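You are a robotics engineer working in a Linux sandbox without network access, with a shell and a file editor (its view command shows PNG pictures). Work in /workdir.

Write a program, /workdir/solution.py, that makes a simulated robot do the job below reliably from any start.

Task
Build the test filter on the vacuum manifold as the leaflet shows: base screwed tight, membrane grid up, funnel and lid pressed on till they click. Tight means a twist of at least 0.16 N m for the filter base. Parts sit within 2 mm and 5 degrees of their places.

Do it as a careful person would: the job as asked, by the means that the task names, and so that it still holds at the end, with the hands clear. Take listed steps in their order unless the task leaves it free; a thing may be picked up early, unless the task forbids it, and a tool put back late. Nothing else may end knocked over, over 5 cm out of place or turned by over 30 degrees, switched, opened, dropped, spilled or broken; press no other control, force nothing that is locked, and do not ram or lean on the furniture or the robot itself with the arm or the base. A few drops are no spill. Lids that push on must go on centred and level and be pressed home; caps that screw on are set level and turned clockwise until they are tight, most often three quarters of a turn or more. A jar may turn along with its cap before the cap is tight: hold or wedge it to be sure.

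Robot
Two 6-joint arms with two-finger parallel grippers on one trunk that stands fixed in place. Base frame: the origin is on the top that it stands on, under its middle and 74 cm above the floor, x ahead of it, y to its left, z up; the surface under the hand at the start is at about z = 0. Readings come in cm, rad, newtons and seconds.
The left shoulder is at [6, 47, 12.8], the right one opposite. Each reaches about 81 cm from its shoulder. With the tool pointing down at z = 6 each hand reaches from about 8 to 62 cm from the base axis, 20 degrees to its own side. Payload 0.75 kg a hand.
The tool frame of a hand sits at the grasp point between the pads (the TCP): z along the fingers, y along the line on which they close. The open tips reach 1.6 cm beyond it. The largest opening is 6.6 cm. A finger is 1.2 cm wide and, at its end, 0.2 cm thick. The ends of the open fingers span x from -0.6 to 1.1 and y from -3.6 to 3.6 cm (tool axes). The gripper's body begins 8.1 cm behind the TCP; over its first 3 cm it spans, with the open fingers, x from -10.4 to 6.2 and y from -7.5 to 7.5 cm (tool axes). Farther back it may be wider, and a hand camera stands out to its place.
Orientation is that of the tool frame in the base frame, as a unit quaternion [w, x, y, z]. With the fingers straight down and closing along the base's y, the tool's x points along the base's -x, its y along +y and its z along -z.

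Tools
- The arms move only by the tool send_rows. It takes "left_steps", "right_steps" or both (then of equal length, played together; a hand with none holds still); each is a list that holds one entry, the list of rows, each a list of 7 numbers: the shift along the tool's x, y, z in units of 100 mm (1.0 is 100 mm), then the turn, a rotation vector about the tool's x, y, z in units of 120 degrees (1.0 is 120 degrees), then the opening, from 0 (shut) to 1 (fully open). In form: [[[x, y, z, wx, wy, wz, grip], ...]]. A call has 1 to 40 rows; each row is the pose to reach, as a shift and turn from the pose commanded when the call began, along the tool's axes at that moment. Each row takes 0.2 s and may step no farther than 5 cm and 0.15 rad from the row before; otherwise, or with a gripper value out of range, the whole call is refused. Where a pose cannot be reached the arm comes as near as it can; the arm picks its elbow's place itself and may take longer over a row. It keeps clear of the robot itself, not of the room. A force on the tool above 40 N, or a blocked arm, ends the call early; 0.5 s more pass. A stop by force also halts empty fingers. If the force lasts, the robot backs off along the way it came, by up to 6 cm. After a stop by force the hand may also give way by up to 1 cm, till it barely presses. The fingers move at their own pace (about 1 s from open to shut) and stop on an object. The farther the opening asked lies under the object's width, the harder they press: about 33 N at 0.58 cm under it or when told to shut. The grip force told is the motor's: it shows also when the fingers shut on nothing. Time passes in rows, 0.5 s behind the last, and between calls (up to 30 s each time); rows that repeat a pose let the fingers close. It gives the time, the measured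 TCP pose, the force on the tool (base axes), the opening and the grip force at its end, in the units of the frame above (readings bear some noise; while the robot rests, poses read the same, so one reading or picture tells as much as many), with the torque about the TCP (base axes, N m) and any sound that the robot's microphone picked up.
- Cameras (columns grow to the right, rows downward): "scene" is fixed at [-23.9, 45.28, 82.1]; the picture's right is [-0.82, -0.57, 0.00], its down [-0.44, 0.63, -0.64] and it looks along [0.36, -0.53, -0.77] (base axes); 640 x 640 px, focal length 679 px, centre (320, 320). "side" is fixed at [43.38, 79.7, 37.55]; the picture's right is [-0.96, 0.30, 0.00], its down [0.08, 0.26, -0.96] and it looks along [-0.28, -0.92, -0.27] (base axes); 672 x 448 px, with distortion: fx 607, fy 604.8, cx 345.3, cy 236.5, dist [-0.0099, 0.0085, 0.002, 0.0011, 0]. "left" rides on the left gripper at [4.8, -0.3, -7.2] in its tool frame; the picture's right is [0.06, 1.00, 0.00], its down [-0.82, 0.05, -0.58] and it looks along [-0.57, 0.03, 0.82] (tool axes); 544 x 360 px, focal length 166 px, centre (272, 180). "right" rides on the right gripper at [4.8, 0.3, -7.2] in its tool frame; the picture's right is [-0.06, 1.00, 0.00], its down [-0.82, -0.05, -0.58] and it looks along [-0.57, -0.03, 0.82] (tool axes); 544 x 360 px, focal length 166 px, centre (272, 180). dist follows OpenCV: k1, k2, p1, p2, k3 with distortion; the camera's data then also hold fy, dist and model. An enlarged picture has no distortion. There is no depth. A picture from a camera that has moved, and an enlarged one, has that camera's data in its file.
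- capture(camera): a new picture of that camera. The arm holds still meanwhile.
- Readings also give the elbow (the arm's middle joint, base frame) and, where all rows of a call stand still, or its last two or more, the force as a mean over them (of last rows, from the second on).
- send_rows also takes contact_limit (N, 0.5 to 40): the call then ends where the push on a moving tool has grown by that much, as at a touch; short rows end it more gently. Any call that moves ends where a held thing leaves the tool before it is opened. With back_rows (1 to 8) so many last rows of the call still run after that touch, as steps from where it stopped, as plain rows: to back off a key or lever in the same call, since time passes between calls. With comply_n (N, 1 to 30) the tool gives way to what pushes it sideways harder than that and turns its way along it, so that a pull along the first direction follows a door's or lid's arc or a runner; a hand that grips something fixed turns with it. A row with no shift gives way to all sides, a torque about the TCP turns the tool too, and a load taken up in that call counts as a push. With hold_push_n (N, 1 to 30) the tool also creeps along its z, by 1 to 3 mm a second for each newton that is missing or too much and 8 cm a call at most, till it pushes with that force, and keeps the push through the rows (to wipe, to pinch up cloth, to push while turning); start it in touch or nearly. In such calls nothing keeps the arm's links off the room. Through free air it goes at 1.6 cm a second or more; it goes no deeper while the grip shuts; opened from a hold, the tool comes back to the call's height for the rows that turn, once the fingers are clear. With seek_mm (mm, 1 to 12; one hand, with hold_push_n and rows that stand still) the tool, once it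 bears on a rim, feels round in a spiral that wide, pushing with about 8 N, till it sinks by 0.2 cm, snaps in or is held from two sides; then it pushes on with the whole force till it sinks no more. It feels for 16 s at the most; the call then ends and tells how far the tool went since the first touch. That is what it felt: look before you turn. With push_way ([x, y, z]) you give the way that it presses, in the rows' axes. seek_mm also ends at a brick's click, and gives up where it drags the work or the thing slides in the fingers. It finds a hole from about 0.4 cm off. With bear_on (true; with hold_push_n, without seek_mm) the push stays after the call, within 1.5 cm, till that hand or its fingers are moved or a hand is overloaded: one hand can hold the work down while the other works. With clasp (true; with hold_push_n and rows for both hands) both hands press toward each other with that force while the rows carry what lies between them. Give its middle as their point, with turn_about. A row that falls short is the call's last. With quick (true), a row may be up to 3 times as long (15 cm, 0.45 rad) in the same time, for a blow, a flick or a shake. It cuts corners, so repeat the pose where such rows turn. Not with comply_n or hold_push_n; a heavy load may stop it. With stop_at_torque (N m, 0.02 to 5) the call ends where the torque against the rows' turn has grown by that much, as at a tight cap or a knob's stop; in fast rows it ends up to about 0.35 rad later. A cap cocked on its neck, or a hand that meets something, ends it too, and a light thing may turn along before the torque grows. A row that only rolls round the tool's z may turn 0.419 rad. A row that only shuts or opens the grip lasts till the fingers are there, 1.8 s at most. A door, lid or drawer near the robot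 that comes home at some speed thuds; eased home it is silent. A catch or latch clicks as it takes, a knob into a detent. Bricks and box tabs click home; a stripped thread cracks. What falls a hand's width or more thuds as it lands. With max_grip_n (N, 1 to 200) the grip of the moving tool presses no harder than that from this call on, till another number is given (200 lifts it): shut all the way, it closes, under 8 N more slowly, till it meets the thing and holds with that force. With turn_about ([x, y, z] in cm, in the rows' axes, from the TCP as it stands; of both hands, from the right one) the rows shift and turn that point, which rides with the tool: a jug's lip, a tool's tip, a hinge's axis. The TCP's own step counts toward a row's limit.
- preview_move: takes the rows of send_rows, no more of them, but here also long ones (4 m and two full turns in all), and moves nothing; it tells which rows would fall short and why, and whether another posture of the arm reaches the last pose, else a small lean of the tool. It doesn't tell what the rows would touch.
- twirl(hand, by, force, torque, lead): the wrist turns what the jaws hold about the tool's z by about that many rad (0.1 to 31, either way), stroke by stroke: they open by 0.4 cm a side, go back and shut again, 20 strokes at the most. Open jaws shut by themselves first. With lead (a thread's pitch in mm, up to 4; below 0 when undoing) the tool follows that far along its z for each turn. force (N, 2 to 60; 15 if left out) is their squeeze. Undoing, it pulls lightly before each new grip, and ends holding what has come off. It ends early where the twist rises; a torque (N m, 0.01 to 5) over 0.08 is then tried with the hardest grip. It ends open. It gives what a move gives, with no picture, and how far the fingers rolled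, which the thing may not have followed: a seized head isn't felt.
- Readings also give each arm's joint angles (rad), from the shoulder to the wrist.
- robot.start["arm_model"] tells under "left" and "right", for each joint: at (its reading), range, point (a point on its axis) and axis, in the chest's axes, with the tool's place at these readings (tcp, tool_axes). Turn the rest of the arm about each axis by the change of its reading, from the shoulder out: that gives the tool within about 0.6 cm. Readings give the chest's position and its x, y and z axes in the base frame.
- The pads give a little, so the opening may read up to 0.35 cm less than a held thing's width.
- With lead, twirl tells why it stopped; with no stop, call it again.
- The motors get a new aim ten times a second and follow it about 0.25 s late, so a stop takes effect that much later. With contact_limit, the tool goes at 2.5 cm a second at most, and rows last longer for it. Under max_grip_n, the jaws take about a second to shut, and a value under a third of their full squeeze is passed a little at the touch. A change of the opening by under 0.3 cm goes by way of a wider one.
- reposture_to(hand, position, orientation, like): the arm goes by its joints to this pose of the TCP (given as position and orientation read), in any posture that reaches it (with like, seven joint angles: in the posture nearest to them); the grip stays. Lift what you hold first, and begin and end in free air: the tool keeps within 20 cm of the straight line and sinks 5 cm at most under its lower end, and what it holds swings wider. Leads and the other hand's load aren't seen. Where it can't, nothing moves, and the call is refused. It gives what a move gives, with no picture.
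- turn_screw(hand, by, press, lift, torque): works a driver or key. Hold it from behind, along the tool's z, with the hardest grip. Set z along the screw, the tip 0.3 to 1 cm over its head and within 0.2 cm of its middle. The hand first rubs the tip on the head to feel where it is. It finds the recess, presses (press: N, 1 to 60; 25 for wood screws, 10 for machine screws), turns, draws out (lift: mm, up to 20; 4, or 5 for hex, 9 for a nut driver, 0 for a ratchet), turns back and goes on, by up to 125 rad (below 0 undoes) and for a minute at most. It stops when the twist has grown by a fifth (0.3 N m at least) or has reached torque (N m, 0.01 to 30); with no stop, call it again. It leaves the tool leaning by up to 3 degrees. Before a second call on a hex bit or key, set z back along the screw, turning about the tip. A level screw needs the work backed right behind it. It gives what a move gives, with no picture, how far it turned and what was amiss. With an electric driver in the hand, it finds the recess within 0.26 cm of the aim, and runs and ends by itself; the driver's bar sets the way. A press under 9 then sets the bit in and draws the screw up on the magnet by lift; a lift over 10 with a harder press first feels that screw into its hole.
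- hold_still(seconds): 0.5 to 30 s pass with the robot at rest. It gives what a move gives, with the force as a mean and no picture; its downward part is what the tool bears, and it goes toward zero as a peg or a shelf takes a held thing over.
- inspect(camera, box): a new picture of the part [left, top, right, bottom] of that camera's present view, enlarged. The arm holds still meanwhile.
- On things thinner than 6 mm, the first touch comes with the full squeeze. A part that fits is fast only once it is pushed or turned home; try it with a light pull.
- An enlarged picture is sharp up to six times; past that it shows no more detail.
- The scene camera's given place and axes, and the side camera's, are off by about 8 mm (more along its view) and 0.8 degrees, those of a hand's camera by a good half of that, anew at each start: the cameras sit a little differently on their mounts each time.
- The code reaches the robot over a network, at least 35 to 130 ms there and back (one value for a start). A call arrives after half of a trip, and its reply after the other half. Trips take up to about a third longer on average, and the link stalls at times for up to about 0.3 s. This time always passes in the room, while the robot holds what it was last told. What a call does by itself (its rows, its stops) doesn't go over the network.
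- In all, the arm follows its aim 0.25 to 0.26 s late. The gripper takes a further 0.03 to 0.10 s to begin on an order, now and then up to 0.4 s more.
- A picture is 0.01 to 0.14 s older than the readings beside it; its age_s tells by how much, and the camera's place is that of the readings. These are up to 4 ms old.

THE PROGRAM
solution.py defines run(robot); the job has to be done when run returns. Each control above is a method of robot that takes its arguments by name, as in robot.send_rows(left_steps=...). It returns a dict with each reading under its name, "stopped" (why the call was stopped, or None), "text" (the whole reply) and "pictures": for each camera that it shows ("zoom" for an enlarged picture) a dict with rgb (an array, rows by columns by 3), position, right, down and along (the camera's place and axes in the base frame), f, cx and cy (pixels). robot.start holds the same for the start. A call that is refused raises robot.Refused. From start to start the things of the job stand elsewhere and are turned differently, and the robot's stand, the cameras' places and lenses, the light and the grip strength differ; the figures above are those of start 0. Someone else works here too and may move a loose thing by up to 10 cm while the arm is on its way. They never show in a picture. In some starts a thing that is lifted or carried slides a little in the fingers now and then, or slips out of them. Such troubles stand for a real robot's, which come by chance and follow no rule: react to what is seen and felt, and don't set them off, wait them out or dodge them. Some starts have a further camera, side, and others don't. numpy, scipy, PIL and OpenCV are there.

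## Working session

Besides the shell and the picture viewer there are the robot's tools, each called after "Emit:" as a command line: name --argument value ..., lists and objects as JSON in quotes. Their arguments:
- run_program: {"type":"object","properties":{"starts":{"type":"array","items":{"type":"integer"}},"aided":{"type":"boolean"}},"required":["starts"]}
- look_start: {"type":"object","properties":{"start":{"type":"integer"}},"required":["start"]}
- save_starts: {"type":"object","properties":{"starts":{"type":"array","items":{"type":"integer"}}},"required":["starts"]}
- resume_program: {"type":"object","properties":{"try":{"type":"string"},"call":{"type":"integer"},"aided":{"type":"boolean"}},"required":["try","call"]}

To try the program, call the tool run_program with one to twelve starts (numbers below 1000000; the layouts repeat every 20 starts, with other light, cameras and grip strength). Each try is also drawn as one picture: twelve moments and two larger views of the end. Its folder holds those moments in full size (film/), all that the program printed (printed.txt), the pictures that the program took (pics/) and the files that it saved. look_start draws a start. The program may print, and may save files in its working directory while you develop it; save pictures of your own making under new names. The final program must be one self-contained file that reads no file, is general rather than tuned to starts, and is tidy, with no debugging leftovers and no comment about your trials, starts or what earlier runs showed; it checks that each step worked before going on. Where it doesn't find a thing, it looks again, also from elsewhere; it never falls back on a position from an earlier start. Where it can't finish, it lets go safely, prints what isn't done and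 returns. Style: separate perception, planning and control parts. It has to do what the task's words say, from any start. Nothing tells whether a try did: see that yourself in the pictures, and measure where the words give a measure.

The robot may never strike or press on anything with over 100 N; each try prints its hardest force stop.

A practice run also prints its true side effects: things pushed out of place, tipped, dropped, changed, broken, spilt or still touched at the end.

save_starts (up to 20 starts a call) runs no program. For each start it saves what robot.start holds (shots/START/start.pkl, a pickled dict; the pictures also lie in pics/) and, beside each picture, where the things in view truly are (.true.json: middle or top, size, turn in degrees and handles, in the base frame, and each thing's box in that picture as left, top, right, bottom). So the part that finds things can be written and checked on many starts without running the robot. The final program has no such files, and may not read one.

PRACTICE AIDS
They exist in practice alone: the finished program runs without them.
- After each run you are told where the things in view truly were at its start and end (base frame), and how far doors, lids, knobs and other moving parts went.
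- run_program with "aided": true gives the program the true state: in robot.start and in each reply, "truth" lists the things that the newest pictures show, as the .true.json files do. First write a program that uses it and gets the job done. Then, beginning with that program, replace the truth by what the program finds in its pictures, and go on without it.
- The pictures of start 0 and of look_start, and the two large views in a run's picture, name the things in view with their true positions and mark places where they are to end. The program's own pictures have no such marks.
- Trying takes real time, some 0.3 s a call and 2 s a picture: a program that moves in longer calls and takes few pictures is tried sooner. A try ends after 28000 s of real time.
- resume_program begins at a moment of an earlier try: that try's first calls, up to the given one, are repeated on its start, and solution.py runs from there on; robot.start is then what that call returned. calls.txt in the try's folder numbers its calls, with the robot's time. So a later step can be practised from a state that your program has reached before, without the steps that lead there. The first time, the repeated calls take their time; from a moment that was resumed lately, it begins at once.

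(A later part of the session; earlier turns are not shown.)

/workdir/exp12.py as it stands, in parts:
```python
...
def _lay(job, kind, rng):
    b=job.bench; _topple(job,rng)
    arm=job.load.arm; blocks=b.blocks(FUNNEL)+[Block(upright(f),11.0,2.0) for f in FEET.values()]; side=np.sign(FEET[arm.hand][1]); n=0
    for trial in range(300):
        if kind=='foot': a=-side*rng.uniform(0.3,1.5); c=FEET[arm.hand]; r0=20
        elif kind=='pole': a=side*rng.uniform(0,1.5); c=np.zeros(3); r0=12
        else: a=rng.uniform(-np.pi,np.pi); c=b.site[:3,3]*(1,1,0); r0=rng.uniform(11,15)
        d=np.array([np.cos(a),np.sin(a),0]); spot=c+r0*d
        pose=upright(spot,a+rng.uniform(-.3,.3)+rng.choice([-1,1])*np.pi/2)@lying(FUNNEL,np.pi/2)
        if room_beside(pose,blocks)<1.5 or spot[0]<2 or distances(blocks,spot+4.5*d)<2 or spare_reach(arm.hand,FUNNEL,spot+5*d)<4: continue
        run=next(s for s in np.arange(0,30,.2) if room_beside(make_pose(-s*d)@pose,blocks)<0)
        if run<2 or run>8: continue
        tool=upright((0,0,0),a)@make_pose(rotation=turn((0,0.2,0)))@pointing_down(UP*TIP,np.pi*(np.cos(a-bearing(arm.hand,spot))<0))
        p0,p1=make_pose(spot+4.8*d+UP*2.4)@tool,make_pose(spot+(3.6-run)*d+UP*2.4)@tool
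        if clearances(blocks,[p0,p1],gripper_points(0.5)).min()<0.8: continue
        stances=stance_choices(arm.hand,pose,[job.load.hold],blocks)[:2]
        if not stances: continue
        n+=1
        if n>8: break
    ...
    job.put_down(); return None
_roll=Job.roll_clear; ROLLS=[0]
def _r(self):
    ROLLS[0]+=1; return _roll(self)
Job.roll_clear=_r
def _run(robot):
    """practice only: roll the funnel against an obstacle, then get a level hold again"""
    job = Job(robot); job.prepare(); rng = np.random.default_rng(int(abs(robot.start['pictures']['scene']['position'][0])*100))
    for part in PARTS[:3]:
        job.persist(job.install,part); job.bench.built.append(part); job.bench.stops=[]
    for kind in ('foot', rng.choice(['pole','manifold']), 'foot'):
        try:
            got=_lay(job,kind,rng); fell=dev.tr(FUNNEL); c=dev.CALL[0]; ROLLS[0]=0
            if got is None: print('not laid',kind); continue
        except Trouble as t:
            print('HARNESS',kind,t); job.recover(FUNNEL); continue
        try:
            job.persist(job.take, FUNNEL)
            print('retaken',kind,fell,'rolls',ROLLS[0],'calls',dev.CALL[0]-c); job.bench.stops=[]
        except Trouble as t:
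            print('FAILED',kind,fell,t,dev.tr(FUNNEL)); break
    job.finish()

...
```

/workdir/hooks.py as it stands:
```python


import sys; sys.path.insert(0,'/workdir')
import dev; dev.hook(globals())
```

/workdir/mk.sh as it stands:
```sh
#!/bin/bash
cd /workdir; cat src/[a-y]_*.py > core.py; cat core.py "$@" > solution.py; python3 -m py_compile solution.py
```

Emit:
resume_program --try "067_start364" --call 960 --aided true

```text
start 364: the program ran to its end; ended at 895 s after 24 calls; force stops 0; side effects: test membrane is still touched; picture: runs/069_start364/film.png
truly, at the start (base frame, cm): support disc middle [24.1, 39.6, 0.5], turned -73.0 degrees; membrane ring middle [5.7, -9.3, 0.5], turned 128.0 degrees; filter base middle [20.1, -17.1, 1.8], turned -146.0 degrees; filter funnel middle [9.1, 12.6, 3.8], turned 50.0 degrees; vented lid middle [16.2, 28.8, 1.3], turned 50.0 degrees
truly, at the end (base frame, cm): support disc middle [18.0, 5.0, 11.2], turned -141.0 degrees; membrane ring middle [3.9, 6.0, 3.7], turned -115.0 degrees; filter base middle [18.0, 5.0, 9.3], turned 0.0 degrees; filter funnel middle [9.1, 12.6, 3.8], turned 50.0 degrees; vented lid middle [16.2, 28.8, 1.3], turned 50.0 degrees; leaflet middle [41.8, -1.8, 13.3], turned -88.0 degrees
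[4.  6.  2.3] 4.73
[4.5 6.5 2.7] 4.73
[4.4 6.6 4.8] 4.75 objection:
```

```bash
cd /workdir && sed -i 's/room_beside(pose,/room_beside(FUNNEL,pose,/; s/room_beside(make_pose/room_beside(FUNNEL,make_pose/; s/Job.roll_clear/Job.move_clear/g; s/def _r(self):/def _r(self,part):/; s/return _roll(self)/return _roll(self,part)/' exp12.py && sed -i "s/for kind in ('foot', rng.choice(\['pole','manifold'\]), 'foot'):/for kind in ('foot', rng.choice(['pole','manifold'])):/" exp12.py && grep -n "for kind" exp12.py && ./mk.sh exp12.py hooks.py && awk 'length>120' core.py
```

```text
61:    for kind in ('foot', rng.choice(['pole','manifold'])):
```

Emit:
run_program --starts '[370,371,372,373,374,375]' --aided true

```text
start 370: the program ran to its end; ended at 1340 s after 1448 calls; force stops 0; side effects: none; picture: runs/070_start370/film.png
truly, at the start (base frame, cm): support disc middle [33.7, 19.5, 0.5], turned -33.0 degrees; membrane ring middle [9.7, -0.1, 0.5], turned 153.0 degrees; filter base middle [3.1, -20.1, 1.8], turned 33.0 degrees; filter funnel middle [20.9, 19.4, 3.8], turned -125.0 degrees; vented lid middle [10.7, 18.4, 1.3], turned 45.0 degrees; leaflet middle [38.5, -11.5, 13.3], turned -104.0 degrees
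truly, at the end (base frame, cm): support disc middle [18.0, -5.0, 11.2], turned 153.0 degrees; membrane ring middle [18.0, -5.1, 11.6], turned 144.0 degrees; filter base middle [18.0, -5.0, 9.3], turned -61.0 degrees; filter funnel middle [7.3, -25.2, 3.8], turned -176.0 degrees; vented lid middle [10.7, 18.4, 1.3], turned 45.0 degrees; leaflet middle [38.5, -11.5, 13.3], turned -104.0 degrees
retaken foot T[7.7, -33.5] z-1.2 tilt90 yaw67.0 rolls 1 calls 278
retaken manifold T[9.0, -12.1] z-1.2 tilt90 yaw-148.0 rolls 0 calls 206

start 371: the program ran to its end; ended at 1255 s after 1385 calls; force stops 0; side effects: none; picture: runs/070_start371/film.png
truly, at the start (base frame, cm): support disc middle [2.9, 24.9, 0.5], turned -144.0 degrees; membrane ring middle [15.5, -18.4, 0.5], turned -47.0 degrees; filter base middle [33.1, -4.1, 1.8], turned 162.0 degrees; filter funnel middle [3.4, 12.0, 3.8], turned 160.0 degrees; vented lid middle [17.8, 36.9, 1.3], turned 104.0 degrees; leaflet middle [50.1, 8.3, 13.3], turned -88.0 degrees
truly, at the end (base frame, cm): support disc middle [18.1, 5.0, 11.2], turned -42.0 degrees; membrane ring middle [18.0, 5.0, 11.6], turned 7.0 degrees; filter base middle [18.0, 5.0, 9.3], turned -108.0 degrees; filter funnel middle [26.5, 25.2, 3.8], turned -81.0 degrees; vented lid middle [17.8, 36.9, 1.3], turned 104.0 degrees
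retaken foot T[5.3, 32.0] z-0.3 tilt90 yaw-49.0 rolls 1 calls 225
filter funnel: neither arm gets at it
retaken pole T[4.0, 6.9] z-0.6 tilt90 yaw-111.0 rolls 1 calls 247

start 372: the program ran to its end; ended at 974 s after 1061 calls; force stops 0; side effects: none; picture: runs/070_start372/film.png
truly, at the start (base frame, cm): support disc middle [31.0, 9.1, 0.5], turned 149.0 degrees; membrane ring middle [25.3, 23.0, 0.5], turned -76.0 degrees; filter base middle [22.5, 13.5, 1.8], turned 134.0 degrees; filter funnel middle [16.4, -8.6, 3.8], turned 64.0 degrees; vented lid middle [14.3, -21.5, 1.3], turned -28.0 degrees
truly, at the end (base frame, cm): support disc middle [12.0, 5.0, 11.2], turned -153.0 degrees; membrane ring middle [12.0, 5.0, 11.6], turned -24.0 degrees; filter base middle [12.0, 5.0, 9.3], turned 134.0 degrees; filter funnel middle [29.8, 7.7, 3.8], turned 63.0 degrees; vented lid middle [14.3, -21.5, 1.3], turned -28.0 degrees
filter base: it is not seen clearly
retaken foot T[17.5, 38.4] z-1.2 tilt90 yaw-42.0 rolls 1 calls 176
retaken manifold T[20.9, 12.3] z-1.2 tilt90 yaw29.0 rolls 0 calls 112

start 373: the program ran to its end; ended at 1110 s after 1087 calls; force stops 0; side effects: none; picture: runs/070_start373/film.png
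truly, at the start (base frame, cm): support disc middle [7.8, 7.1, 0.5], turned 143.0 degrees; membrane ring middle [28.8, 4.2, 0.5], turned -121.0 degrees; filter base middle [14.0, -9.1, 1.8], turned -40.0 degrees; filter funnel middle [26.6, 22.9, 3.8], turned -30.0 degrees; vented lid middle [19.3, 41.7, 1.3], turned -4.0 degrees
truly, at the end (base frame, cm): support disc middle [18.0, 5.0, 11.2], turned 139.0 degrees; membrane ring middle [18.0, 5.1, 11.6], turned -74.0 degrees; filter base middle [18.0, 5.0, 9.3], turned 64.0 degrees; filter funnel middle [7.7, 25.3, 3.8], turned 40.0 degrees; vented lid middle [19.3, 41.7, 1.3], turned -4.0 degrees
retaken foot T[13.0, 35.3] z-0.7 tilt90 yaw116.0 rolls 1 calls 130
retaken pole T[3.5, 7.5] z-1.2 tilt90 yaw-124.0 rolls 1 calls 199

start 374: the program ran to its end; ended at 1166 s after 1257 calls; force stops 0; side effects: none; picture: runs/070_start374/film.png
truly, at the start (base frame, cm): support disc middle [10.3, 6.3, 0.5], turned 103.0 degrees; membrane ring middle [19.0, -41.1, 0.5], turned -3.0 degrees; filter base middle [25.2, -23.9, 1.8], turned -106.0 degrees; filter funnel middle [11.9, 24.0, 3.8], turned -71.0 degrees; vented lid middle [22.7, 10.4, 1.3], turned -148.0 degrees; leaflet middle [46.3, -11.5, 13.3], turned -87.0 degrees
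truly, at the end (base frame, cm): support disc middle [18.0, -5.0, 11.2], turned -11.0 degrees; membrane ring middle [18.0, -5.0, 11.6], turned -25.0 degrees; filter base middle [18.0, -5.0, 9.3], turned -149.0 degrees; filter funnel middle [7.3, -25.5, 3.8], turned 104.0 degrees; vented lid middle [22.7, 10.4, 1.3], turned -148.0 degrees; leaflet middle [46.3, -11.5, 13.3], turned -87.0 degrees
retaken foot T[17.5, -36.1] z-1.2 tilt90 yaw50.0 rolls 1 calls 153
filter funnel: it is not where it was seen
filter funnel: it is not where it was seen
retaken manifold T[15.6, -18.4] z-1.2 tilt90 yaw-115.0 rolls 2 calls 223

start 375: the program ran to its end; ended at 1246 s after 1356 calls; force stops 0; side effects: none; picture: runs/070_start375/film.png
truly, at the start (base frame, cm): support disc middle [19.9, 12.5, 0.5], turned 85.0 degrees; membrane ring middle [9.0, -8.5, 0.5], turned -27.0 degrees; filter base middle [17.2, -22.2, 1.8], turned 120.0 degrees; filter funnel middle [0.4, 29.7, 3.8], turned -39.0 degrees; vented lid middle [8.9, 12.8, 1.3], turned -94.0 degrees; leaflet middle [43.3, 7.0, 13.3], turned -79.0 degrees
truly, at the end (base frame, cm): support disc middle [18.0, -4.9, 11.2], turned 69.0 degrees; membrane ring middle [18.0, -5.0, 11.6], turned -11.0 degrees; filter base middle [18.0, -5.0, 9.3], turned 50.0 degrees; filter funnel middle [28.4, -25.0, 3.8], turned 64.0 degrees; vented lid middle [8.9, 12.8, 1.3], turned -94.0 degrees
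filter funnel: it is not seen clearly
retaken foot T[14.2, -32.3] z-1.2 tilt90 yaw59.0 rolls 0 calls 130
retaken pole T[5.2, -7.8] z-1.2 tilt90 yaw-69.0 rolls 1 calls 234
```

```bash
cd /workdir && ./mk.sh && cp solution.py final_v6.py && mkdir -p tmp/src_v6 && cp src/*.py tmp/src_v6/ && (cd /tmp/sm && python3 -c "import runpy; runpy.run_path('/workdir/solution.py'); print('loads')"); awk 'length>120' solution.py; python3 -m pyflakes solution.py 2>&1 | head; grep -nE "open\(|import dev|truth|pickle" solution.py; python3 - <<'E'
import re,ast
s=open('/workdir/solution.py').read(); t=ast.parse(s)
names=[n.name for n in ast.walk(t) if isinstance(n,(ast.FunctionDef,ast.ClassDef))]+[x.id for n in t.body if isinstance(n,ast.Assign) for x in ast.walk(n.targets[0]) if isinstance(x,ast.Name)]
print('unused:',[n for n in names if len(re.findall(r'\b'+n+r'\b',s))<2])
E
wc -l solution.py
```

```text
loads
python3.13: No module named pyflakes
unused: ['turn_between', 'run']
1676 solution.py
```

Emit:
run_program --starts '[380,381,382,383,384,385,386,387,388,389,390,391]'

```text
start 380: the program ran to its end; ended at 757 s after 807 calls; force stops 0; side effects: none; picture: runs/071_start380/film.png
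truly, at the start (base frame, cm): support disc middle [31.2, 22.1, 0.5], turned 89.0 degrees; membrane ring middle [16.1, -36.8, 0.5], turned -167.0 degrees; filter base middle [28.6, -19.2, 1.8], turned 140.0 degrees; filter funnel middle [28.5, 1.0, 3.8], turned 145.0 degrees; vented lid middle [10.1, 32.0, 1.3], turned 159.0 degrees; leaflet middle [51.2, -4.2, 13.3], turned -89.0 degrees
truly, at the end (base frame, cm): support disc middle [18.0, -5.0, 11.2], turned -57.0 degrees; membrane ring middle [18.0, -5.0, 11.6], turned 145.0 degrees; filter base middle [18.0, -5.0, 9.3], turned 94.0 degrees; filter funnel middle [18.0, -5.0, 14.5], turned 63.0 degrees; vented lid middle [18.0, -5.0, 18.8], turned 108.0 degrees
The filter is built.

start 381: the program ran to its end; ended at 736 s after 845 calls; force stops 0; side effects: none; picture: runs/071_start381/film.png
truly, at the start (base frame, cm): support disc middle [32.0, 16.6, 0.5], turned -159.0 degrees; membrane ring middle [6.0, -33.7, 0.5], turned -25.0 degrees; filter base middle [1.5, -14.9, 1.8], turned -6.0 degrees; filter funnel middle [19.5, 15.7, 3.8], turned 66.0 degrees; vented lid middle [0.2, 23.3, 1.3], turned -119.0 degrees; leaflet middle [43.5, -14.8, 13.3], turned -103.0 degrees
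truly, at the end (base frame, cm): support disc middle [18.0, -5.0, 11.2], turned 167.0 degrees; membrane ring middle [18.0, -5.0, 11.6], turned 57.0 degrees; filter base middle [18.0, -5.0, 9.3], turned -72.0 degrees; filter funnel middle [18.0, -5.0, 14.5], turned 1.0 degrees; vented lid middle [18.0, -5.0, 18.8], turned -145.0 degrees; leaflet middle [43.5, -14.8, 13.3], turned -103.0 degrees
The filter is built.

start 382: the program ran to its end; ended at 768 s after 807 calls; force stops 0; side effects: none; picture: runs/071_start382/film.png
truly, at the start (base frame, cm): support disc middle [20.0, 6.1, 0.5], turned 104.0 degrees; membrane ring middle [8.5, 22.5, 0.5], turned 56.0 degrees; filter base middle [17.5, 21.3, 1.8], turned 28.0 degrees; filter funnel middle [7.7, -12.4, 3.8], turned -51.0 degrees; vented lid middle [22.4, -9.0, 1.3], turned 22.0 degrees
truly, at the end (base frame, cm): support disc middle [12.0, 5.0, 11.2], turned -80.0 degrees; membrane ring middle [12.1, 5.0, 11.6], turned 95.0 degrees; filter base middle [12.0, 5.0, 9.3], turned 124.0 degrees; filter funnel middle [12.0, 5.0, 14.5], turned 9.0 degrees; vented lid middle [12.0, 5.0, 18.8], turned 92.0 degrees
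The filter is built.

start 383: the program ran to its end; ended at 770 s after 801 calls; force stops 0; side effects: none; picture: runs/071_start383/film.png
truly, at the start (base frame, cm): support disc middle [30.8, 11.8, 0.5], turned 0.0 degrees; membrane ring middle [12.6, -25.7, 0.5], turned 63.0 degrees; filter base middle [29.6, -10.3, 1.8], turned -116.0 degrees; filter funnel middle [9.5, 32.3, 3.8], turned 40.0 degrees; vented lid middle [0.6, 20.4, 1.3], turned -17.0 degrees; leaflet middle [48.9, -1.4, 13.3], turned -89.0 degrees
truly, at the end (base frame, cm): support disc middle [18.0, 5.0, 11.2], turned 53.0 degrees; membrane ring middle [18.0, 5.0, 11.6], turned 115.0 degrees; filter base middle [18.0, 5.0, 9.3], turned -64.0 degrees; filter funnel middle [18.0, 5.0, 14.5], turned 120.0 degrees; vented lid middle [18.0, 5.0, 18.8], turned 89.0 degrees
The filter is built.

start 384: the program ran to its end; ended at 634 s after 669 calls; force stops 0; side effects: none; picture: runs/071_start384/film.png
truly, at the start (base frame, cm): support disc middle [24.1, 39.6, 0.5], turned -73.0 degrees; membrane ring middle [5.7, -9.3, 0.5], turned 128.0 degrees; filter base middle [20.1, -17.1, 1.8], turned -146.0 degrees; filter funnel middle [9.1, 12.6, 3.8], turned 50.0 degrees; vented lid middle [16.2, 28.8, 1.3], turned 50.0 degrees; leaflet middle [41.8, -1.8, 13.3], turned -88.0 degrees
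truly, at the end (base frame, cm): support disc middle [18.0, 5.1, 11.2], turned -49.0 degrees; membrane ring middle [18.0, 5.0, 11.6], turned -127.0 degrees; filter base middle [18.0, 5.0, 9.3], turned -27.0 degrees; filter funnel middle [18.0, 5.0, 14.5], turned 135.0 degrees; vented lid middle [18.0, 5.0, 18.8], turned 111.0 degrees
The filter is built.

start 385: the program ran to its end; ended at 781 s after 840 calls; force stops 0; side effects: none; picture: runs/071_start385/film.png
truly, at the start (base frame, cm): support disc middle [1.5, 8.7, 0.5], turned -96.0 degrees; membrane ring middle [25.8, -7.9, 0.5], turned -130.0 degrees; filter base middle [15.4, -15.4, 1.8], turned 73.0 degrees; filter funnel middle [3.7, -11.6, 3.8], turned -136.0 degrees; vented lid middle [24.7, 19.8, 1.3], turned 10.0 degrees; leaflet middle [47.2, -4.0, 13.3], turned -96.0 degrees
truly, at the end (base frame, cm): membrane ring middle [18.0, 5.0, 11.6], turned -75.0 degrees; filter base middle [18.0, 5.0, 9.3], turned 124.0 degrees; filter funnel middle [18.0, 5.0, 14.5], turned -88.0 degrees; vented lid middle [18.0, 5.0, 18.8], turned 74.0 degrees
filter base: it is not seen clearly
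The filter is built.

start 386: the program ran to its end; ended at 667 s after 763 calls; force stops 0; side effects: none; picture: runs/071_start386/film.png
truly, at the start (base frame, cm): support disc middle [7.4, 10.0, 0.5], turned -177.0 degrees; membrane ring middle [11.3, -23.1, 0.5], turned -93.0 degrees; filter base middle [10.8, -7.4, 1.8], turned 85.0 degrees; filter funnel middle [15.4, 16.0, 3.8], turned -48.0 degrees; vented lid middle [35.7, 10.1, 1.3], turned 85.0 degrees; leaflet middle [43.6, -18.9, 13.3], turned -91.0 degrees
truly, at the end (base frame, cm): support disc middle [18.0, -5.0, 11.2], turned 125.0 degrees; membrane ring middle [18.0, -5.0, 11.6], turned 167.0 degrees; filter base middle [18.0, -5.0, 9.3], turned 95.0 degrees; filter funnel middle [18.0, -5.0, 14.5], turned -162.0 degrees; vented lid middle [18.0, -5.0, 18.8], turned -32.0 degrees; leaflet middle [43.6, -18.9, 13.3], turned -91.0 degrees
The filter is built.

start 387: the program ran to its end; ended at 797 s after 883 calls; force stops 0; side effects: none; picture: runs/071_start387/film.png
truly, at the start (base frame, cm): support disc middle [15.5, -33.2, 0.5], turned 70.0 degrees; membrane ring middle [30.1, 22.3, 0.5], turned 76.0 degrees; filter base middle [20.6, 4.8, 1.8], turned 36.0 degrees; filter funnel middle [28.2, -21.6, 3.8], turned -65.0 degrees; vented lid middle [30.2, -8.8, 1.3], turned 12.0 degrees
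truly, at the end (base frame, cm): support disc middle [12.0, 4.9, 11.2], turned 145.0 degrees; membrane ring middle [12.0, 5.0, 11.6], turned 122.0 degrees; filter base middle [12.0, 5.0, 9.3], turned -143.0 degrees; filter funnel middle [12.0, 5.0, 14.5], turned 21.0 degrees; vented lid middle [12.0, 5.0, 18.8], turned 84.0 degrees
support disc: stopped in row 11 (right hand): the held thing left the tool; the commanded pose is now the measured one
The filter is built.

start 388: the program ran to its end; ended at 723 s after 832 calls; force stops 0; side effects: none; picture: runs/071_start388/film.png
truly, at the start (base frame, cm): support disc middle [7.1, -10.0, 0.5], turned 51.0 degrees; membrane ring middle [18.5, -21.1, 0.5], turned 75.0 degrees; filter base middle [29.5, -31.5, 1.8], turned -149.0 degrees; filter funnel middle [21.9, 22.3, 3.8], turned 18.0 degrees; vented lid middle [9.5, 14.9, 1.3], turned -28.0 degrees; leaflet middle [39.1, 2.0, 13.3], turned -88.0 degrees
truly, at the end (base frame, cm): membrane ring middle [18.0, -5.1, 11.6], turned 12.0 degrees; filter base middle [18.0, -5.0, 9.3], turned 179.0 degrees; filter funnel middle [18.0, -5.0, 14.5], turned -100.0 degrees; vented lid middle [18.0, -5.0, 18.8], turned -123.0 degrees
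filter base: it is not seen clearly
membrane ring: stopped in row 1 (right hand): the held thing left the tool; the commanded pose is now the measured one
The filter is built.

start 389: the program ran to its end; ended at 816 s after 839 calls; force stops 0; side effects: none; picture: runs/071_start389/film.png
truly, at the start (base frame, cm): support disc middle [9.4, -5.5, 0.5], turned -36.0 degrees; membrane ring middle [10.2, -17.2, 0.5], turned 62.0 degrees; filter base middle [2.4, -29.6, 1.8], turned -68.0 degrees; filter funnel middle [16.0, 29.9, 3.8], turned 58.0 degrees; vented lid middle [9.9, 5.3, 1.3], turned -101.0 degrees; leaflet middle [42.8, -15.9, 13.3], turned -90.0 degrees
truly, at the end (base frame, cm): support disc middle [18.0, -5.0, 11.2], turned -52.0 degrees; membrane ring middle [18.0, -5.0, 11.6], turned 40.0 degrees; filter base middle [18.0, -5.0, 9.3], turned -166.0 degrees; filter funnel middle [18.0, -5.0, 14.5], turned -1.0 degrees; vented lid middle [18.0, -5.0, 18.8], turned 145.0 degrees; leaflet middle [42.8, -15.9, 13.3], turned -90.0 degrees
The filter is built.

start 390: the program ran to its end; ended at 752 s after 799 calls; force stops 0; side effects: none; picture: runs/071_start390/film.png
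truly, at the start (base frame, cm): support disc middle [33.7, 19.5, 0.5], turned -33.0 degrees; membrane ring middle [9.7, -0.1, 0.5], turned 153.0 degrees; filter base middle [3.1, -20.1, 1.8], turned 33.0 degrees; filter funnel middle [20.9, 19.4, 3.8], turned -125.0 degrees; vented lid middle [10.7, 18.4, 1.3], turned 45.0 degrees; leaflet middle [38.5, -11.5, 13.3], turned -104.0 degrees
truly, at the end (base frame, cm): support disc middle [18.0, -5.0, 11.2], turned 168.0 degrees; membrane ring middle [17.9, -5.0, 11.6], turned 144.0 degrees; filter base middle [18.0, -5.0, 9.3], turned -61.0 degrees; filter funnel middle [18.0, -5.0, 14.5], turned 123.0 degrees; vented lid middle [18.0, -5.0, 18.8], turned -92.0 degrees; leaflet middle [38.5, -11.5, 13.3], turned -104.0 degrees
The filter is built.

start 391: the program ran to its end; ended at 672 s after 762 calls; force stops 0; side effects: none; picture: runs/071_start391/film.png
truly, at the start (base frame, cm): support disc middle [2.9, 24.9, 0.5], turned -144.0 degrees; membrane ring middle [15.5, -18.4, 0.5], turned -47.0 degrees; filter base middle [33.1, -4.1, 1.8], turned 162.0 degrees; filter funnel middle [3.4, 12.0, 3.8], turned 160.0 degrees; vented lid middle [17.8, 36.9, 1.3], turned 104.0 degrees
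truly, at the end (base frame, cm): support disc middle [18.0, 5.0, 11.2], turned -43.0 degrees; membrane ring middle [18.0, 5.0, 11.6], turned 48.0 degrees; filter base middle [18.0, 5.0, 9.3], turned -105.0 degrees; filter funnel middle [18.0, 5.0, 14.5], turned -132.0 degrees; vented lid middle [18.0, 5.0, 18.8], turned 149.0 degrees
The filter is built.
```

```bash
cd /workdir && cat > t_disc.py <<'E'
import sys,glob,json,cv2,numpy as np
rows=[]
for d in sys.argv[1:]:
    fs=sorted(glob.glob(d+'/pics/*_zoom.png'),key=lambda f:int(f.split('/')[-1].split('_')[0]))
    sel=fs[int(len(fs)*.25):int(len(fs)*.80)]; sel=[sel[int(i)] for i in np.linspace(0,len(sel)-1,24)]
    t=[]
    for f in sel:
        im=cv2.resize(cv2.imread(f),(160,130)); cv2.putText(im,d[-3:]+':'+f.split('/')[-1].split('_')[0],(2,14),0,.45,(0,255,255),1); t.append(im)
    rows+=[np.hstack(t[:12]),np.hstack(t[12:])]
cv2.imwrite('tmp/v.png',np.vstack(rows))
E
python3 t_disc.py runs/071_start385 runs/071_start388; cat src/b_shapes.py; sed -n 1,94p src/c_view.py; sed -n 156,190p src/c_view.py
```

```text
# ======================================================================================
# The things of the job
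# ======================================================================================


@dataclass(frozen=True)
class Rim:
    """A circular edge of a round part, and how it shows in a picture."""
    radius: float
    height: float
    side: str          # the stretch that shows: "near", "far", or all of it from "under" the part
    channel: str       # the colour channel that steps across it
    inside: int        # +1 where that channel is higher inside the circle, else -1
    outline: bool = False


@dataclass(frozen=True)
class Part:
    name: str
    colour: str
    radius: float
    band: tuple        # the heights between which the part is that wide
    height: float
    grip: tuple        # its width where it is gripped, and the height of the fingertips there
    seat: float        # the height of its foot above the bench, once it is in place
    entry: float       # how far it sinks to there from where it first can touch
    lead: float        # how much of that way it is led, before it is let go or pushed
    rims: tuple        # what shows of it from above
    drums: tuple = ()  # its shape from any side, as cylinders: radius, from, to, colour channel
    marks: tuple = ()  # rims that tell its ends apart from the side or from below
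    lies: tuple = ()   # the tilts, in degrees, at which it comes to rest when it has fallen over


BASE = Part("filter base", "orange", 2.88, (2.1, 3.2), 3.6, (5.7, 1.05), 7.5, 1.45, 0.45, (
    Rim(2.91, 3.15, "far", "orange", 1, True), Rim(2.9, 2.14, "near", "orange", 1, True),
    Rim(2.46, 3.57, "far", "orange", 1, True), Rim(2.44, 3.6, "near", "light", 1),
    Rim(2.125, 3.43, "far", "light", -1)),
    ((1.8, 0.0, 2.14, "orange"), (2.9, 2.14, 3.15, "orange"), (2.46, 3.15, 3.57, "orange")),
    (Rim(0.95, 0.0, "under", "light", 1),), (65, 180))
DISC = Part("support disc", "steel", 2.1, (0.1, 0.9), 1.0, (4.2, 0.48), 10.72, 0.4, 0.25, (
    Rim(2.09, 0.9, "far", "dull", 1, True), Rim(2.09, 0.9, "near", "plain", 1, True)))
RING = Part("membrane ring", "green", 2.44, (0.0, 1.0), 1.0, (4.9, 0.3), 11.1, 0.65, 0.45, (
    Rim(2.425, 1.0, "far", "green", 1, True), Rim(2.425, 0.0, "near", "green", 1, True),
    Rim(2.13, 1.0, "near", "green", -1), Rim(2.13, 0.88, "far", "light", 1)))
FUNNEL = Part("filter funnel", "clear", 2.87, (0.0, 7.5), 7.5, (5.7, 4.4), 10.7, 1.4, 0.45, (
    Rim(2.89, 7.45, "far", "cool", 1, True), Rim(2.875, 1.3, "near", "cool", 1, True),
    Rim(2.16, 1.5, "far", "light", -1), Rim(2.555, 1.8, "far", "light", 1)),
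    ((2.87, 0.0, 1.3, "grey"), (2.88, 1.3, 7.45, "cool")), (Rim(2.875, 1.3, "near", "cool", 1),), (90, 180))
LID = Part("vented lid", "blue", 2.95, (0.7, 1.05), 2.6, (1.8, 1.55), 17.55, 0.7, 0.3, (
    Rim(2.9, 1.0, "far", "blue", 1, True), Rim(2.9, 0.7, "near", "blue", 1, True),
    Rim(0.9, 2.45, "far", "blue", -1), Rim(0.9, 1.1, "near", "blue", -1)))
PARTS = (BASE, DISC, RING, FUNNEL, LID)
CAPPED = replace(LID, grip=(FUNNEL.grip[0], FUNNEL.seat + FUNNEL.grip[1] - LID.seat))   # held by the funnel under it

PLATE = np.array([8.44, 4.96, 0.8])     # the manifold's plate: half length, half width, top
NIPPLE = 9.0                            # the top of its nipple
TAB = np.array([10.75, 1.2, 0.2])       # the lugs at its ends
EASEL = np.array([9.65, 21.0, 26.5])    # the leaflet's easel: half depth, half width, top


# One finger in the tool frame, with y counted from its pad: the corners of its tip's outline
# as the hand camera sees it, and its whole body.
FINGERTIP = np.array([(1.24, 0.86, -0.9), (0.62, 0.14, 1.6), (0.62, 0, 1.6), (-0.38, 0, 1.6), (-0.78, 0, -0.9)])
FINGER = np.vstack([FINGERTIP, [(2.25, 1.9, -4.5), (-1.75, 0, -4.5), (1.95, 0, -4.5), (-1.75, 1.9, -4.5)]])

OPENING = 6.6                           # of the open fingers
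TIP = 1.6                               # how far they reach beyond the TCP


def stack_top(built):
    return built[-1].seat + built[-1].height if built else NIPPLE


# ======================================================================================
# Perception: pictures and colours
# ======================================================================================


def log_colours(rgb):
    """Per pixel: log(red / green), log(blue / green) and log(green)."""
    logs = np.log(cv2.GaussianBlur(rgb.astype(np.float32), (0, 0), 0.7) + 4.0)
    return np.dstack([logs[..., 0] - logs[..., 1], logs[..., 2] - logs[..., 1], logs[..., 1]])


def bench_colour(rgb):
    """The pale green of the bench in a picture; other colours are judged against it."""
    colours = log_colours(rgb).reshape(-1, 3)
    red, blue, light = colours.T
    usable = (abs(red - blue) < 0.3) & (light > 3.9) & (red + blue > -0.45)
    greenest = np.percentile((red + blue)[usable], 4)
    return np.median(colours[usable & (red + blue < greenest + 0.06)], axis=0)


def camera_pose(picture):
    axes = np.column_stack([picture["right"], picture["down"], picture["along"]])
    return make_pose(picture["position"], Rotation.from_matrix(axes).as_matrix())


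def zoom_box(pixels, size):
    """The smallest box of the picture's own shape that holds these pixels."""
    low, high = np.clip([pixels.min(0), pixels.max(0)], 0, size)
    half = size * max(*((high - low) / size), 1 / 6) / 2
    middle = np.clip((low + high) / 2, half, size - half)
    return [int(round(edge)) for edge in (*(middle - half), *(middle + half))]


class View:
    """A picture, the pose of its camera, and the colour maps drawn from it."""

    def __init__(self, picture, bench, camera=None):
        self.rgb = picture["rgb"]
        self.camera = camera_pose(picture) if camera is None else camera
        self.focal = picture["f"]
        self.centre = np.array([picture["cx"], picture["cy"]]) - 0.5
        self.size = np.array(self.rgb.shape[1::-1])
        red, blue, light = np.moveaxis(log_colours(self.rgb) - bench.astype(np.float32), 2, 0)
        grey, warm = red + blue, red - blue
        bench_pixels = (abs(grey) < 0.05) & (abs(warm) < 0.1) & (light > -0.8)
        if bench_pixels.mean() > 0.05:
            light = light - np.median(light[bench_pixels])
        lit = ramp(light, -1.05, -0.8)
        # Edge channels, scaled so that a clean edge is a step of about 1. Of several, any may show the edge.
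        greyness, warmth = np.clip(grey, -0.1, 0.3) / 0.2, np.clip(warm, 0.05, 0.8) / 0.6
        self.channels = {
            "light": [np.exp(light) / 0.3], "dark": [np.clip(-light, 0.2, 1.4) / 0.8],
            "grey": [greyness], "cool": [np.clip(-warm, -0.025, 0.14) / 0.07],
            "green": [np.clip(-red, -0.1, 0.45) / 0.3], "orange": [warmth],
            "blue": [np.clip(-warm, 0, 0.9) / 0.7], "plain": [greyness, -warmth],
            "dull": [greyness, -warmth, -np.clip(light, -1, 0.3) / 0.5]}
        # Classes, from 0 to 1.
        self.classes = {
            "bench": ramp(abs(grey), 0.1, 0.05) * ramp(abs(warm), 0.2, 0.12) * ramp(light, -1.4, -1.1),
            "orange": ramp(warm, 0.25, 0.45), "blue": ramp(red, -0.05, -0.15) * ramp(blue, 0.2, 0.35),
            "green": ramp(grey, -0.12, -0.3), "lit": lit,
            "steel": ramp(grey, 0.1, 0.16) * ramp(abs(warm), 0.13, 0.08) * lit,
            "clear": ramp(grey, 0.04, 0.08) * ramp(grey, 0.24, 0.18) * ramp(warm, 0.02, -0.02)
            * ramp(warm, -0.2, -0.14) * lit,
            "paper": ramp(grey, 0.1, 0.15) * ramp(warm, 0.05, 0.1) * ramp(warm, 0.35, 0.25) * lit}

    def project(self, points):
        local = apply(inverse(self.camera), points)
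        return self.centre + self.focal * local[..., :2] / np.maximum(local[..., 2:], 1e-3)

    def lift(self, pixel, height):
        """The point at that height which a pixel shows."""
        ray = self.camera[:3, :3] @ np.r_[(pixel - self.centre) / self.focal, 1.0]
        return self.camera[:3, 3] + ray * (height - self.camera[2, 3]) / ray[2]

    def shows(self, pixels, margin=0):
        return np.all((pixels >= margin) & (pixels <= self.size - 1 - margin), axis=-1)

    @staticmethod
    def sample(image, pixels, outside=0.0):
        flat = np.clip(pixels, -1e4, 1e4).reshape(-1, 2).astype(np.float32)
        padded = np.pad(flat, ((0, -len(flat) % 1024), (0, 0))).reshape(-1, 1024, 2)
        values = cv2.remap(image.astype(np.float32), padded, None, cv2.INTER_LINEAR, borderValue=outside)
        return values.ravel()[:len(flat)].reshape(pixels.shape[:-1])

    def share(self, name, points, outside=0.0):
        """How far each of these points of the room shows the named class."""
        return self.sample(self.classes[name], self.project(points), outside)


# ======================================================================================
# Perception: searching the bench
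# ======================================================================================

def search_manifold(view):
    inner = rectangle(PLATE[0] - 0.7, PLATE[1] - 0.7, PLATE[2], 6)
    outer = rectangle(PLATE[0] + 0.9, PLATE[1] + 0.9, PLATE[2] / 2, 6)

    def score(placed):
        steel = view.share("steel", placed(inner))
        return (steel * view.share("bench", placed(outer))).mean(-1) * steel.mean(-1)
    return search_shape(score, (6, -20), (32, 20), np.radians(np.arange(0, 180, 6)), 0.8)[1]


def search_easel(views):
    """The easel's pose; its x axis points from the foot of the leaflet toward its back."""
    def face(rises, sides):
        return np.array([(EASEL[0] * (1.9 * r - 1), EASEL[1] * s, EASEL[2] * r) for r in rises for s in sides])
    inner = face((0.04, 0.3, 0.6, 0.93), np.linspace(-0.95, 0.95, 7))
    before = np.array([(-EASEL[0] - 1.2, EASEL[1] * s, 0) for s in np.linspace(-1, 1, 9)])
    outer = np.vstack([before, face((0.02, 0.1, 0.5, 0.9), (-1.07, 1.07)), face([1.08], np.linspace(-1, 1, 5))])

    def leaflet(points):        # what an arm hides counts neither for it nor against it
        return sum(view.share("paper", points) - view.share("bench", points) for view in views).mean(-1)

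    def score(placed):
        return leaflet(placed(inner)) - leaflet(placed(outer))
    yaws = np.radians(np.arange(-30, 31, 5))
    return max(search_shape(score, (25, -40), (65, 40), yaws, 1.5),
               search_shape(score, (-45, -40), (-5, 40), yaws + np.pi, 1.5), key=lambda found: found[0])[1]
```

View /workdir/tmp/v.png

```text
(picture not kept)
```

```bash
cd /workdir && cat src/d_fit.py
```

```text
# ======================================================================================
# Perception: fitting known shapes to a picture
# ======================================================================================


@dataclass
class Contour:
    """Points of an edge, in an order that has the inside on the left as the camera sees it."""
    points: np.ndarray
    tangents: np.ndarray
    channel: str
    inside: int
    outline: bool = True


@dataclass
class Fit:
    pose: np.ndarray
    support: float     # the share of the edge points in sight that the picture bears out
    count: int         # how many these are


def line(start, end, channel, count):
    start, end = np.array(start, float), np.array(end, float)
    direction = (end - start) / np.linalg.norm(end - start)
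    return Contour(np.linspace(start, end, count), np.tile(direction, (count, 1)), channel, 1)


def rim_contours(rims, eye):
    """The stretches of these rims that the eye sees, and the flanks if the first rim is above the last."""
    heading, contours = np.arctan2(eye[1], eye[0]), []

    def grazing(rim):
        return np.arccos(min(rim.radius / max(np.hypot(eye[0], eye[1]), 1e-3), 1.0))

    def points_of(rim, angles):
        return np.column_stack([rim.radius * np.cos(heading + angles), rim.radius * np.sin(heading + angles),
                                np.full(len(angles), rim.height)])

    for rim in rims:
        around = np.linspace(-np.pi, np.pi, int(24 + 24 * rim.radius), endpoint=False)
        near = abs(around) < grazing(rim)
        seen = {"near": near, "far": ~near, "under": np.full(len(near), eye[2] < -0.5 * np.hypot(*eye[:2]))}[rim.side]
        points = points_of(rim, around)
        for other in rims:
            if rim.outline and other.outline and other is not rim:
                crossing = eye + (points - eye) * (other.height - eye[2]) / (rim.height - eye[2])
                seen &= np.hypot(crossing[:, 0], crossing[:, 1]) > other.radius - 0.01
        if seen.any():
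            tangents = np.cross(UP, points) / rim.radius
            contours.append(Contour(points[seen], tangents[seen], rim.channel, rim.inside, rim.outline))
    if rims[0].height - rims[-1].height > 0.5 and grazing(rims[0]) > 0.3:
        for side in (1, -1):
            ends = [points_of(rim, np.array([side * grazing(rim)]))[0] for rim in rims[1::-1]]
            contours.append(line(*ends[::side], rims[0].channel, 2 + int(3 * (rims[0].height - rims[1].height))))
    return contours


def passes_by(eye, points, drum):
    """Whether the lines of sight to these points miss a cylinder."""
    radius, low, high, _ = drum
    rays = points - eye
    ends = np.sort((np.array([[low], [high]]) - eye[2]) / (rays[:, 2] + 1e-9), axis=0)
    nearest = np.clip(-(rays[:, :2] @ eye[:2]) / (rays[:, :2] ** 2).sum(1), *ends)
    return np.linalg.norm(eye[:2] + nearest[:, None] * rays[:, :2], axis=1) > radius + 0.02


def solid_contours(part, eye):
    """The outline of a part from any side, and those of its marks that face the eye."""
    contours = []
    for drum in part.drums:
        radius, low, high, channel = drum
        rims = [Rim(radius, z, "far" if way * (eye[2] - z) > 0 else "near", channel, 1 if eye[2] > z else -1)
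                for z, way in ((high, 1), (low, -1))]
        for contour in rim_contours(rims, eye):
            free = np.all([passes_by(eye, contour.points, other) for other in part.drums if other is not drum], axis=0)
            if free.any():
                contours.append(Contour(contour.points[free], contour.tangents[free], channel, contour.inside))
    marks = part.marks + tuple(rim for rim in part.rims if not rim.outline and eye[2] > np.hypot(*eye[:2]))
    return contours + [replace(contour, outline=mark in part.marks) for mark in marks
                       for contour in rim_contours([mark], eye)]


def plate_contours():
    (length, width, top), contours = PLATE, []
    for side in (1, -1):
        mirror = np.array([side, side, 1])
        for start, end, count in (((length - 0.4, width), (0.4 - length, width), 50),
                                  ((length, 0.4 - width), (length, -TAB[1] - 0.5), 14),
                                  ((length, TAB[1] + 0.5), (length, width - 0.4), 14)):
            contours.append(line(mirror * (*start, top), mirror * (*end, top), "grey", count))
    return contours


def stack_contours(built, eye):
    """The outline of the highest fixed part on the manifold, in the manifold's frame."""
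    part = FUNNEL if FUNNEL in built else BASE
    return rim_contours([replace(rim, height=rim.height + part.seat) for rim in part.rims if rim.outline], eye)


def project_contour(view, contour, pose):
    """A contour's points, their pixels, and its directions along and inward in the picture."""
    points = apply(pose, contour.points)
    pixels = view.project(points)
    along = view.project(points + 0.01 * contour.tangents @ pose[:3, :3].T) - pixels
    along /= np.maximum(np.linalg.norm(along, axis=1, keepdims=True), 1e-9)
    return points, pixels, along, along[:, ::-1] * (1, -1)


def find_edges(view, contour, pose, reach, hidden):
    """Looks across a contour for its edge. Gives points, normals, edge pixels, strengths, in sight."""
    points, pixels, along, normals = project_contour(view, contour, pose)
    steps = np.arange(-np.ceil(reach) - 4, np.ceil(reach) + 5)
    across = pixels[:, None] + steps[:, None] * normals[:, None]
    lanes = across + np.array([-2, 0, 2])[:, None, None, None] * along[:, None]
    profiles = [view.sample(channel, lanes).mean(0) for channel in view.channels[contour.channel]]
    slope = np.max(4.5 * contour.inside * gaussian_filter1d(profiles, 1.2, axis=2, order=1), axis=0)
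    free = view.shows(across, 4) & (view.sample(hidden, across) < 0.5)
    crest = (slope >= np.roll(slope, 1, 1)) & (slope > np.roll(slope, -1, 1)) & (abs(steps) <= reach + 0.5)
    merit = np.minimum(slope, 0.9 + 0.1 * slope) * crest * free * np.exp(-0.5 * (steps / reach) ** 2)
    best, each = np.clip(merit.argmax(1), 1, len(steps) - 2), np.arange(len(points))
    before, at, after = (slope[each, best + k] for k in (-1, 0, 1))
    found = steps[best] + np.clip(0.5 * (before - after) / np.minimum(before - 2 * at + after, -1e-6), -1, 1)
    strength = ramp(at, 0.15, 0.5) * (merit.max(1) > 0)
    return points, normals, pixels + found[:, None] * normals, strength, free[:, len(steps) // 2]


def slide_shape(view, contours, pose, search, slack, hidden):
    """Shifts a pose sideways, by up to search (px), to where its outline fits best."""
    steps = np.arange(-search, search + 1, slack / 2)
    shifts = np.stack(np.meshgrid(steps, steps), axis=-1).reshape(-1, 1, 2)
    score, middles = 0.0, []
    for contour in contours:
        points, pixels, _, normals = (x[::2] for x in project_contour(view, contour, pose))
        within, without = pixels + shifts + slack * normals, pixels + shifts - slack * normals
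        step = np.max([contour.inside * (view.sample(channel, within) - view.sample(channel, without))
                       for channel in view.channels[contour.channel]], axis=0)
        blind = np.maximum(view.sample(hidden, within, 1.0), view.sample(hidden, without, 1.0))
        score = score + np.where(blind > 0.5, 0.3, np.clip(step, -0.3, 0.8)).sum(1)
        middles.append(points)
    middle = np.vstack(middles).mean(0)
    moved = view.lift(view.project(middle) + shifts[np.argmax(score), 0], middle[2])
    return make_pose(moved - middle) @ pose


def fit_shape(view, shape, guess, shift, tilt, search, hidden=None):
    """Fits a shape's pose to the picture.

    shape(eye) gives the contours seen from an eye in the shape's frame. The pose may leave the
    guess by about shift and tilt. The outline is also sought as far as search to each side of
    the guess, and lower and higher.
    """
    hidden = np.zeros(view.rgb.shape[:2], np.float32) if hidden is None else hidden
    outline = [c for c in shape(apply(inverse(guess), view.camera[:3, 3])) if c.outline]
    depth = apply(inverse(view.camera) @ guess, np.vstack([c.points for c in outline]))[:, 2].mean()
    per_cm = view.focal / max(depth, 3.0)
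    best = refine_shape(view, shape, guess, shift, tilt, per_cm, hidden)
    for rise in (0, -0.5, 0.5, -1.0, 1.0, -1.6, 1.6):
        if best.support < 0.9:
            start = make_pose(UP * rise) @ guess
            start = slide_shape(view, outline, start, search * per_cm, max(0.2 * per_cm, 2.0), hidden)
            fit = refine_shape(view, shape, start, shift, tilt, per_cm, hidden)
            best = fit if fit.support > best.support + 0.03 else best
    return best


def refine_shape(view, shape, guess, shift, tilt, per_cm, hidden):
    """Draws the contours to the nearest edges, from a good guess."""
    pose = guess
    prior = np.diag(1 / np.r_[shift * np.ones(3), tilt * np.ones(3)] ** 2)
    for pixels in np.geomspace(max(0.3 * per_cm, 4.0), 2.5, 6):
        contours = [c for c in shape(apply(inverse(pose), view.camera[:3, 3])) if c.outline or pixels < 7]
        found = [find_edges(view, c, pose, pixels, hidden) for c in contours]
        points, normals, edges, strength, in_sight = (np.concatenate(x) for x in zip(*found))
        local = apply(inverse(pose), points)
        for scale in pixels * np.array([1.0, 0.6, 0.35, 0.25]):
            points = apply(pose, local)
            here = view.project(points)
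            errors = ((edges - here) * normals).sum(1)
            slopes = np.column_stack([((view.project(points + 1e-3 * axis) - here) * normals).sum(1) * 1e3
                                      for axis in np.eye(3)])
            jacobian = np.hstack([slopes, np.cross(points - pose[:3, 3], slopes)])
            trust = strength / (1 + (errors / scale) ** 2) ** 2 / (3 * scale) ** 2
            step = np.linalg.solve(jacobian.T @ (jacobian * trust[:, None]) + prior,
                                   jacobian.T @ (trust * errors) - prior @ offset(guess, pose))
            pose = make_pose(pose[:3, 3] + step[:3], turn(step[3:]) @ pose[:3, :3])
    good = in_sight & (strength > 0.2) & (abs(errors) < 1.5)
    return Fit(pose, good.sum() / max(in_sight.sum(), 1), int(good.sum()))


def fit_any_way_up(view, part, spot, hidden):
    """Fits a part that stands or lies at about that spot, whichever way bears out the most edges."""
    per_cm, fits = view.focal / apply(inverse(view.camera), spot)[2], []
    for tilt in (0,) + part.lies:
        for yaw in np.radians(np.arange(0, 360 if tilt % 180 else 1, 15)):
            guess = upright(spot, yaw) @ lying(part, np.radians(tilt))
            outline = [c for c in solid_contours(part, apply(inverse(guess), view.camera[:3, 3])) if c.outline]
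            for search in (3.5, 0.5):
                slack = max(0.1 * (search + 1) * per_cm, 2.0)
                guess = slide_shape(view, outline, guess, search * per_cm, slack, hidden)
            fits.append(refine_shape(view, lambda eye: solid_contours(part, eye), guess, 0.7, 0.1, per_cm, hidden))
    return max(fits, key=lambda fit: fit.support * fit.count)


def finger_contours(opening):
    """The outline of the fingertips, in the tool frame."""
    contours = []
    for side in (1, -1):
        corners = (FINGERTIP + (0, opening / 2, 0)) * (1, side, 1)
        for first, count in ((0, 16), (2, 12), (3, 20)):
            start, end = corners[first:first + 2][::side]
            contours.append(line(0.92 * start + 0.08 * end, 0.08 * start + 0.92 * end, "dark", count))
    return contours


def finger_bodies(opening):
    return [(FINGER + (0, opening / 2, 0)) * (1, side, 1) for side in (1, -1)]


def round_body(circles):
    around = np.linspace(0, 2 * np.pi, 24, endpoint=False)
    return np.array([(r * np.cos(a), r * np.sin(a), z) for r, z in circles for a in around])


def part_body(part, margin=0.0):
    circles = [(part.radius, z) for z in part.band] + [(rim.radius, rim.height) for rim in part.rims]
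    return round_body([(r + margin, z) for r, z in circles + [(0.6 * part.radius, 0.0)]])


def lying(part, tilt):
    """The pose of a part that rests on the bench with its middle over the origin, tipped toward x."""
    pose = make_pose(rotation=turn((0, tilt, 0))) @ make_pose(-UP * part.height / 2)
    return make_pose(-UP * apply(pose, part_body(part))[:, 2].min()) @ pose


def manifold_bodies(built):
    """The pipe with its hose barb, and the nipple or the parts built on it."""
    pipe = [(x, 1.7 * np.cos(a), 4 + 1.7 * np.sin(a)) for x in (-7, 7) for a in np.arange(8) * np.pi / 4]
    top = stack_top(built)
    stack = round_body([(1.5, 5), (1.5, 7.8)] + ([(3.0, 10), (3.0, top)] if built else [(1.0, top)]))
    return [np.array(pipe + [(-10, 0, 4), (10, 0, 4)]), stack]


def cover(view, bodies, margin=5):
    """The pixels that these convex bodies hide."""
    mask = np.zeros(view.rgb.shape[:2], np.uint8)
    for body in bodies:
        cv2.fillConvexPoly(mask, cv2.convexHull(np.clip(view.project(body), -2e4, 2e4).astype(np.int32)), 1)
    return cv2.dilate(mask, np.ones((2 * margin + 1,) * 2, np.uint8)).astype(np.float32)
```

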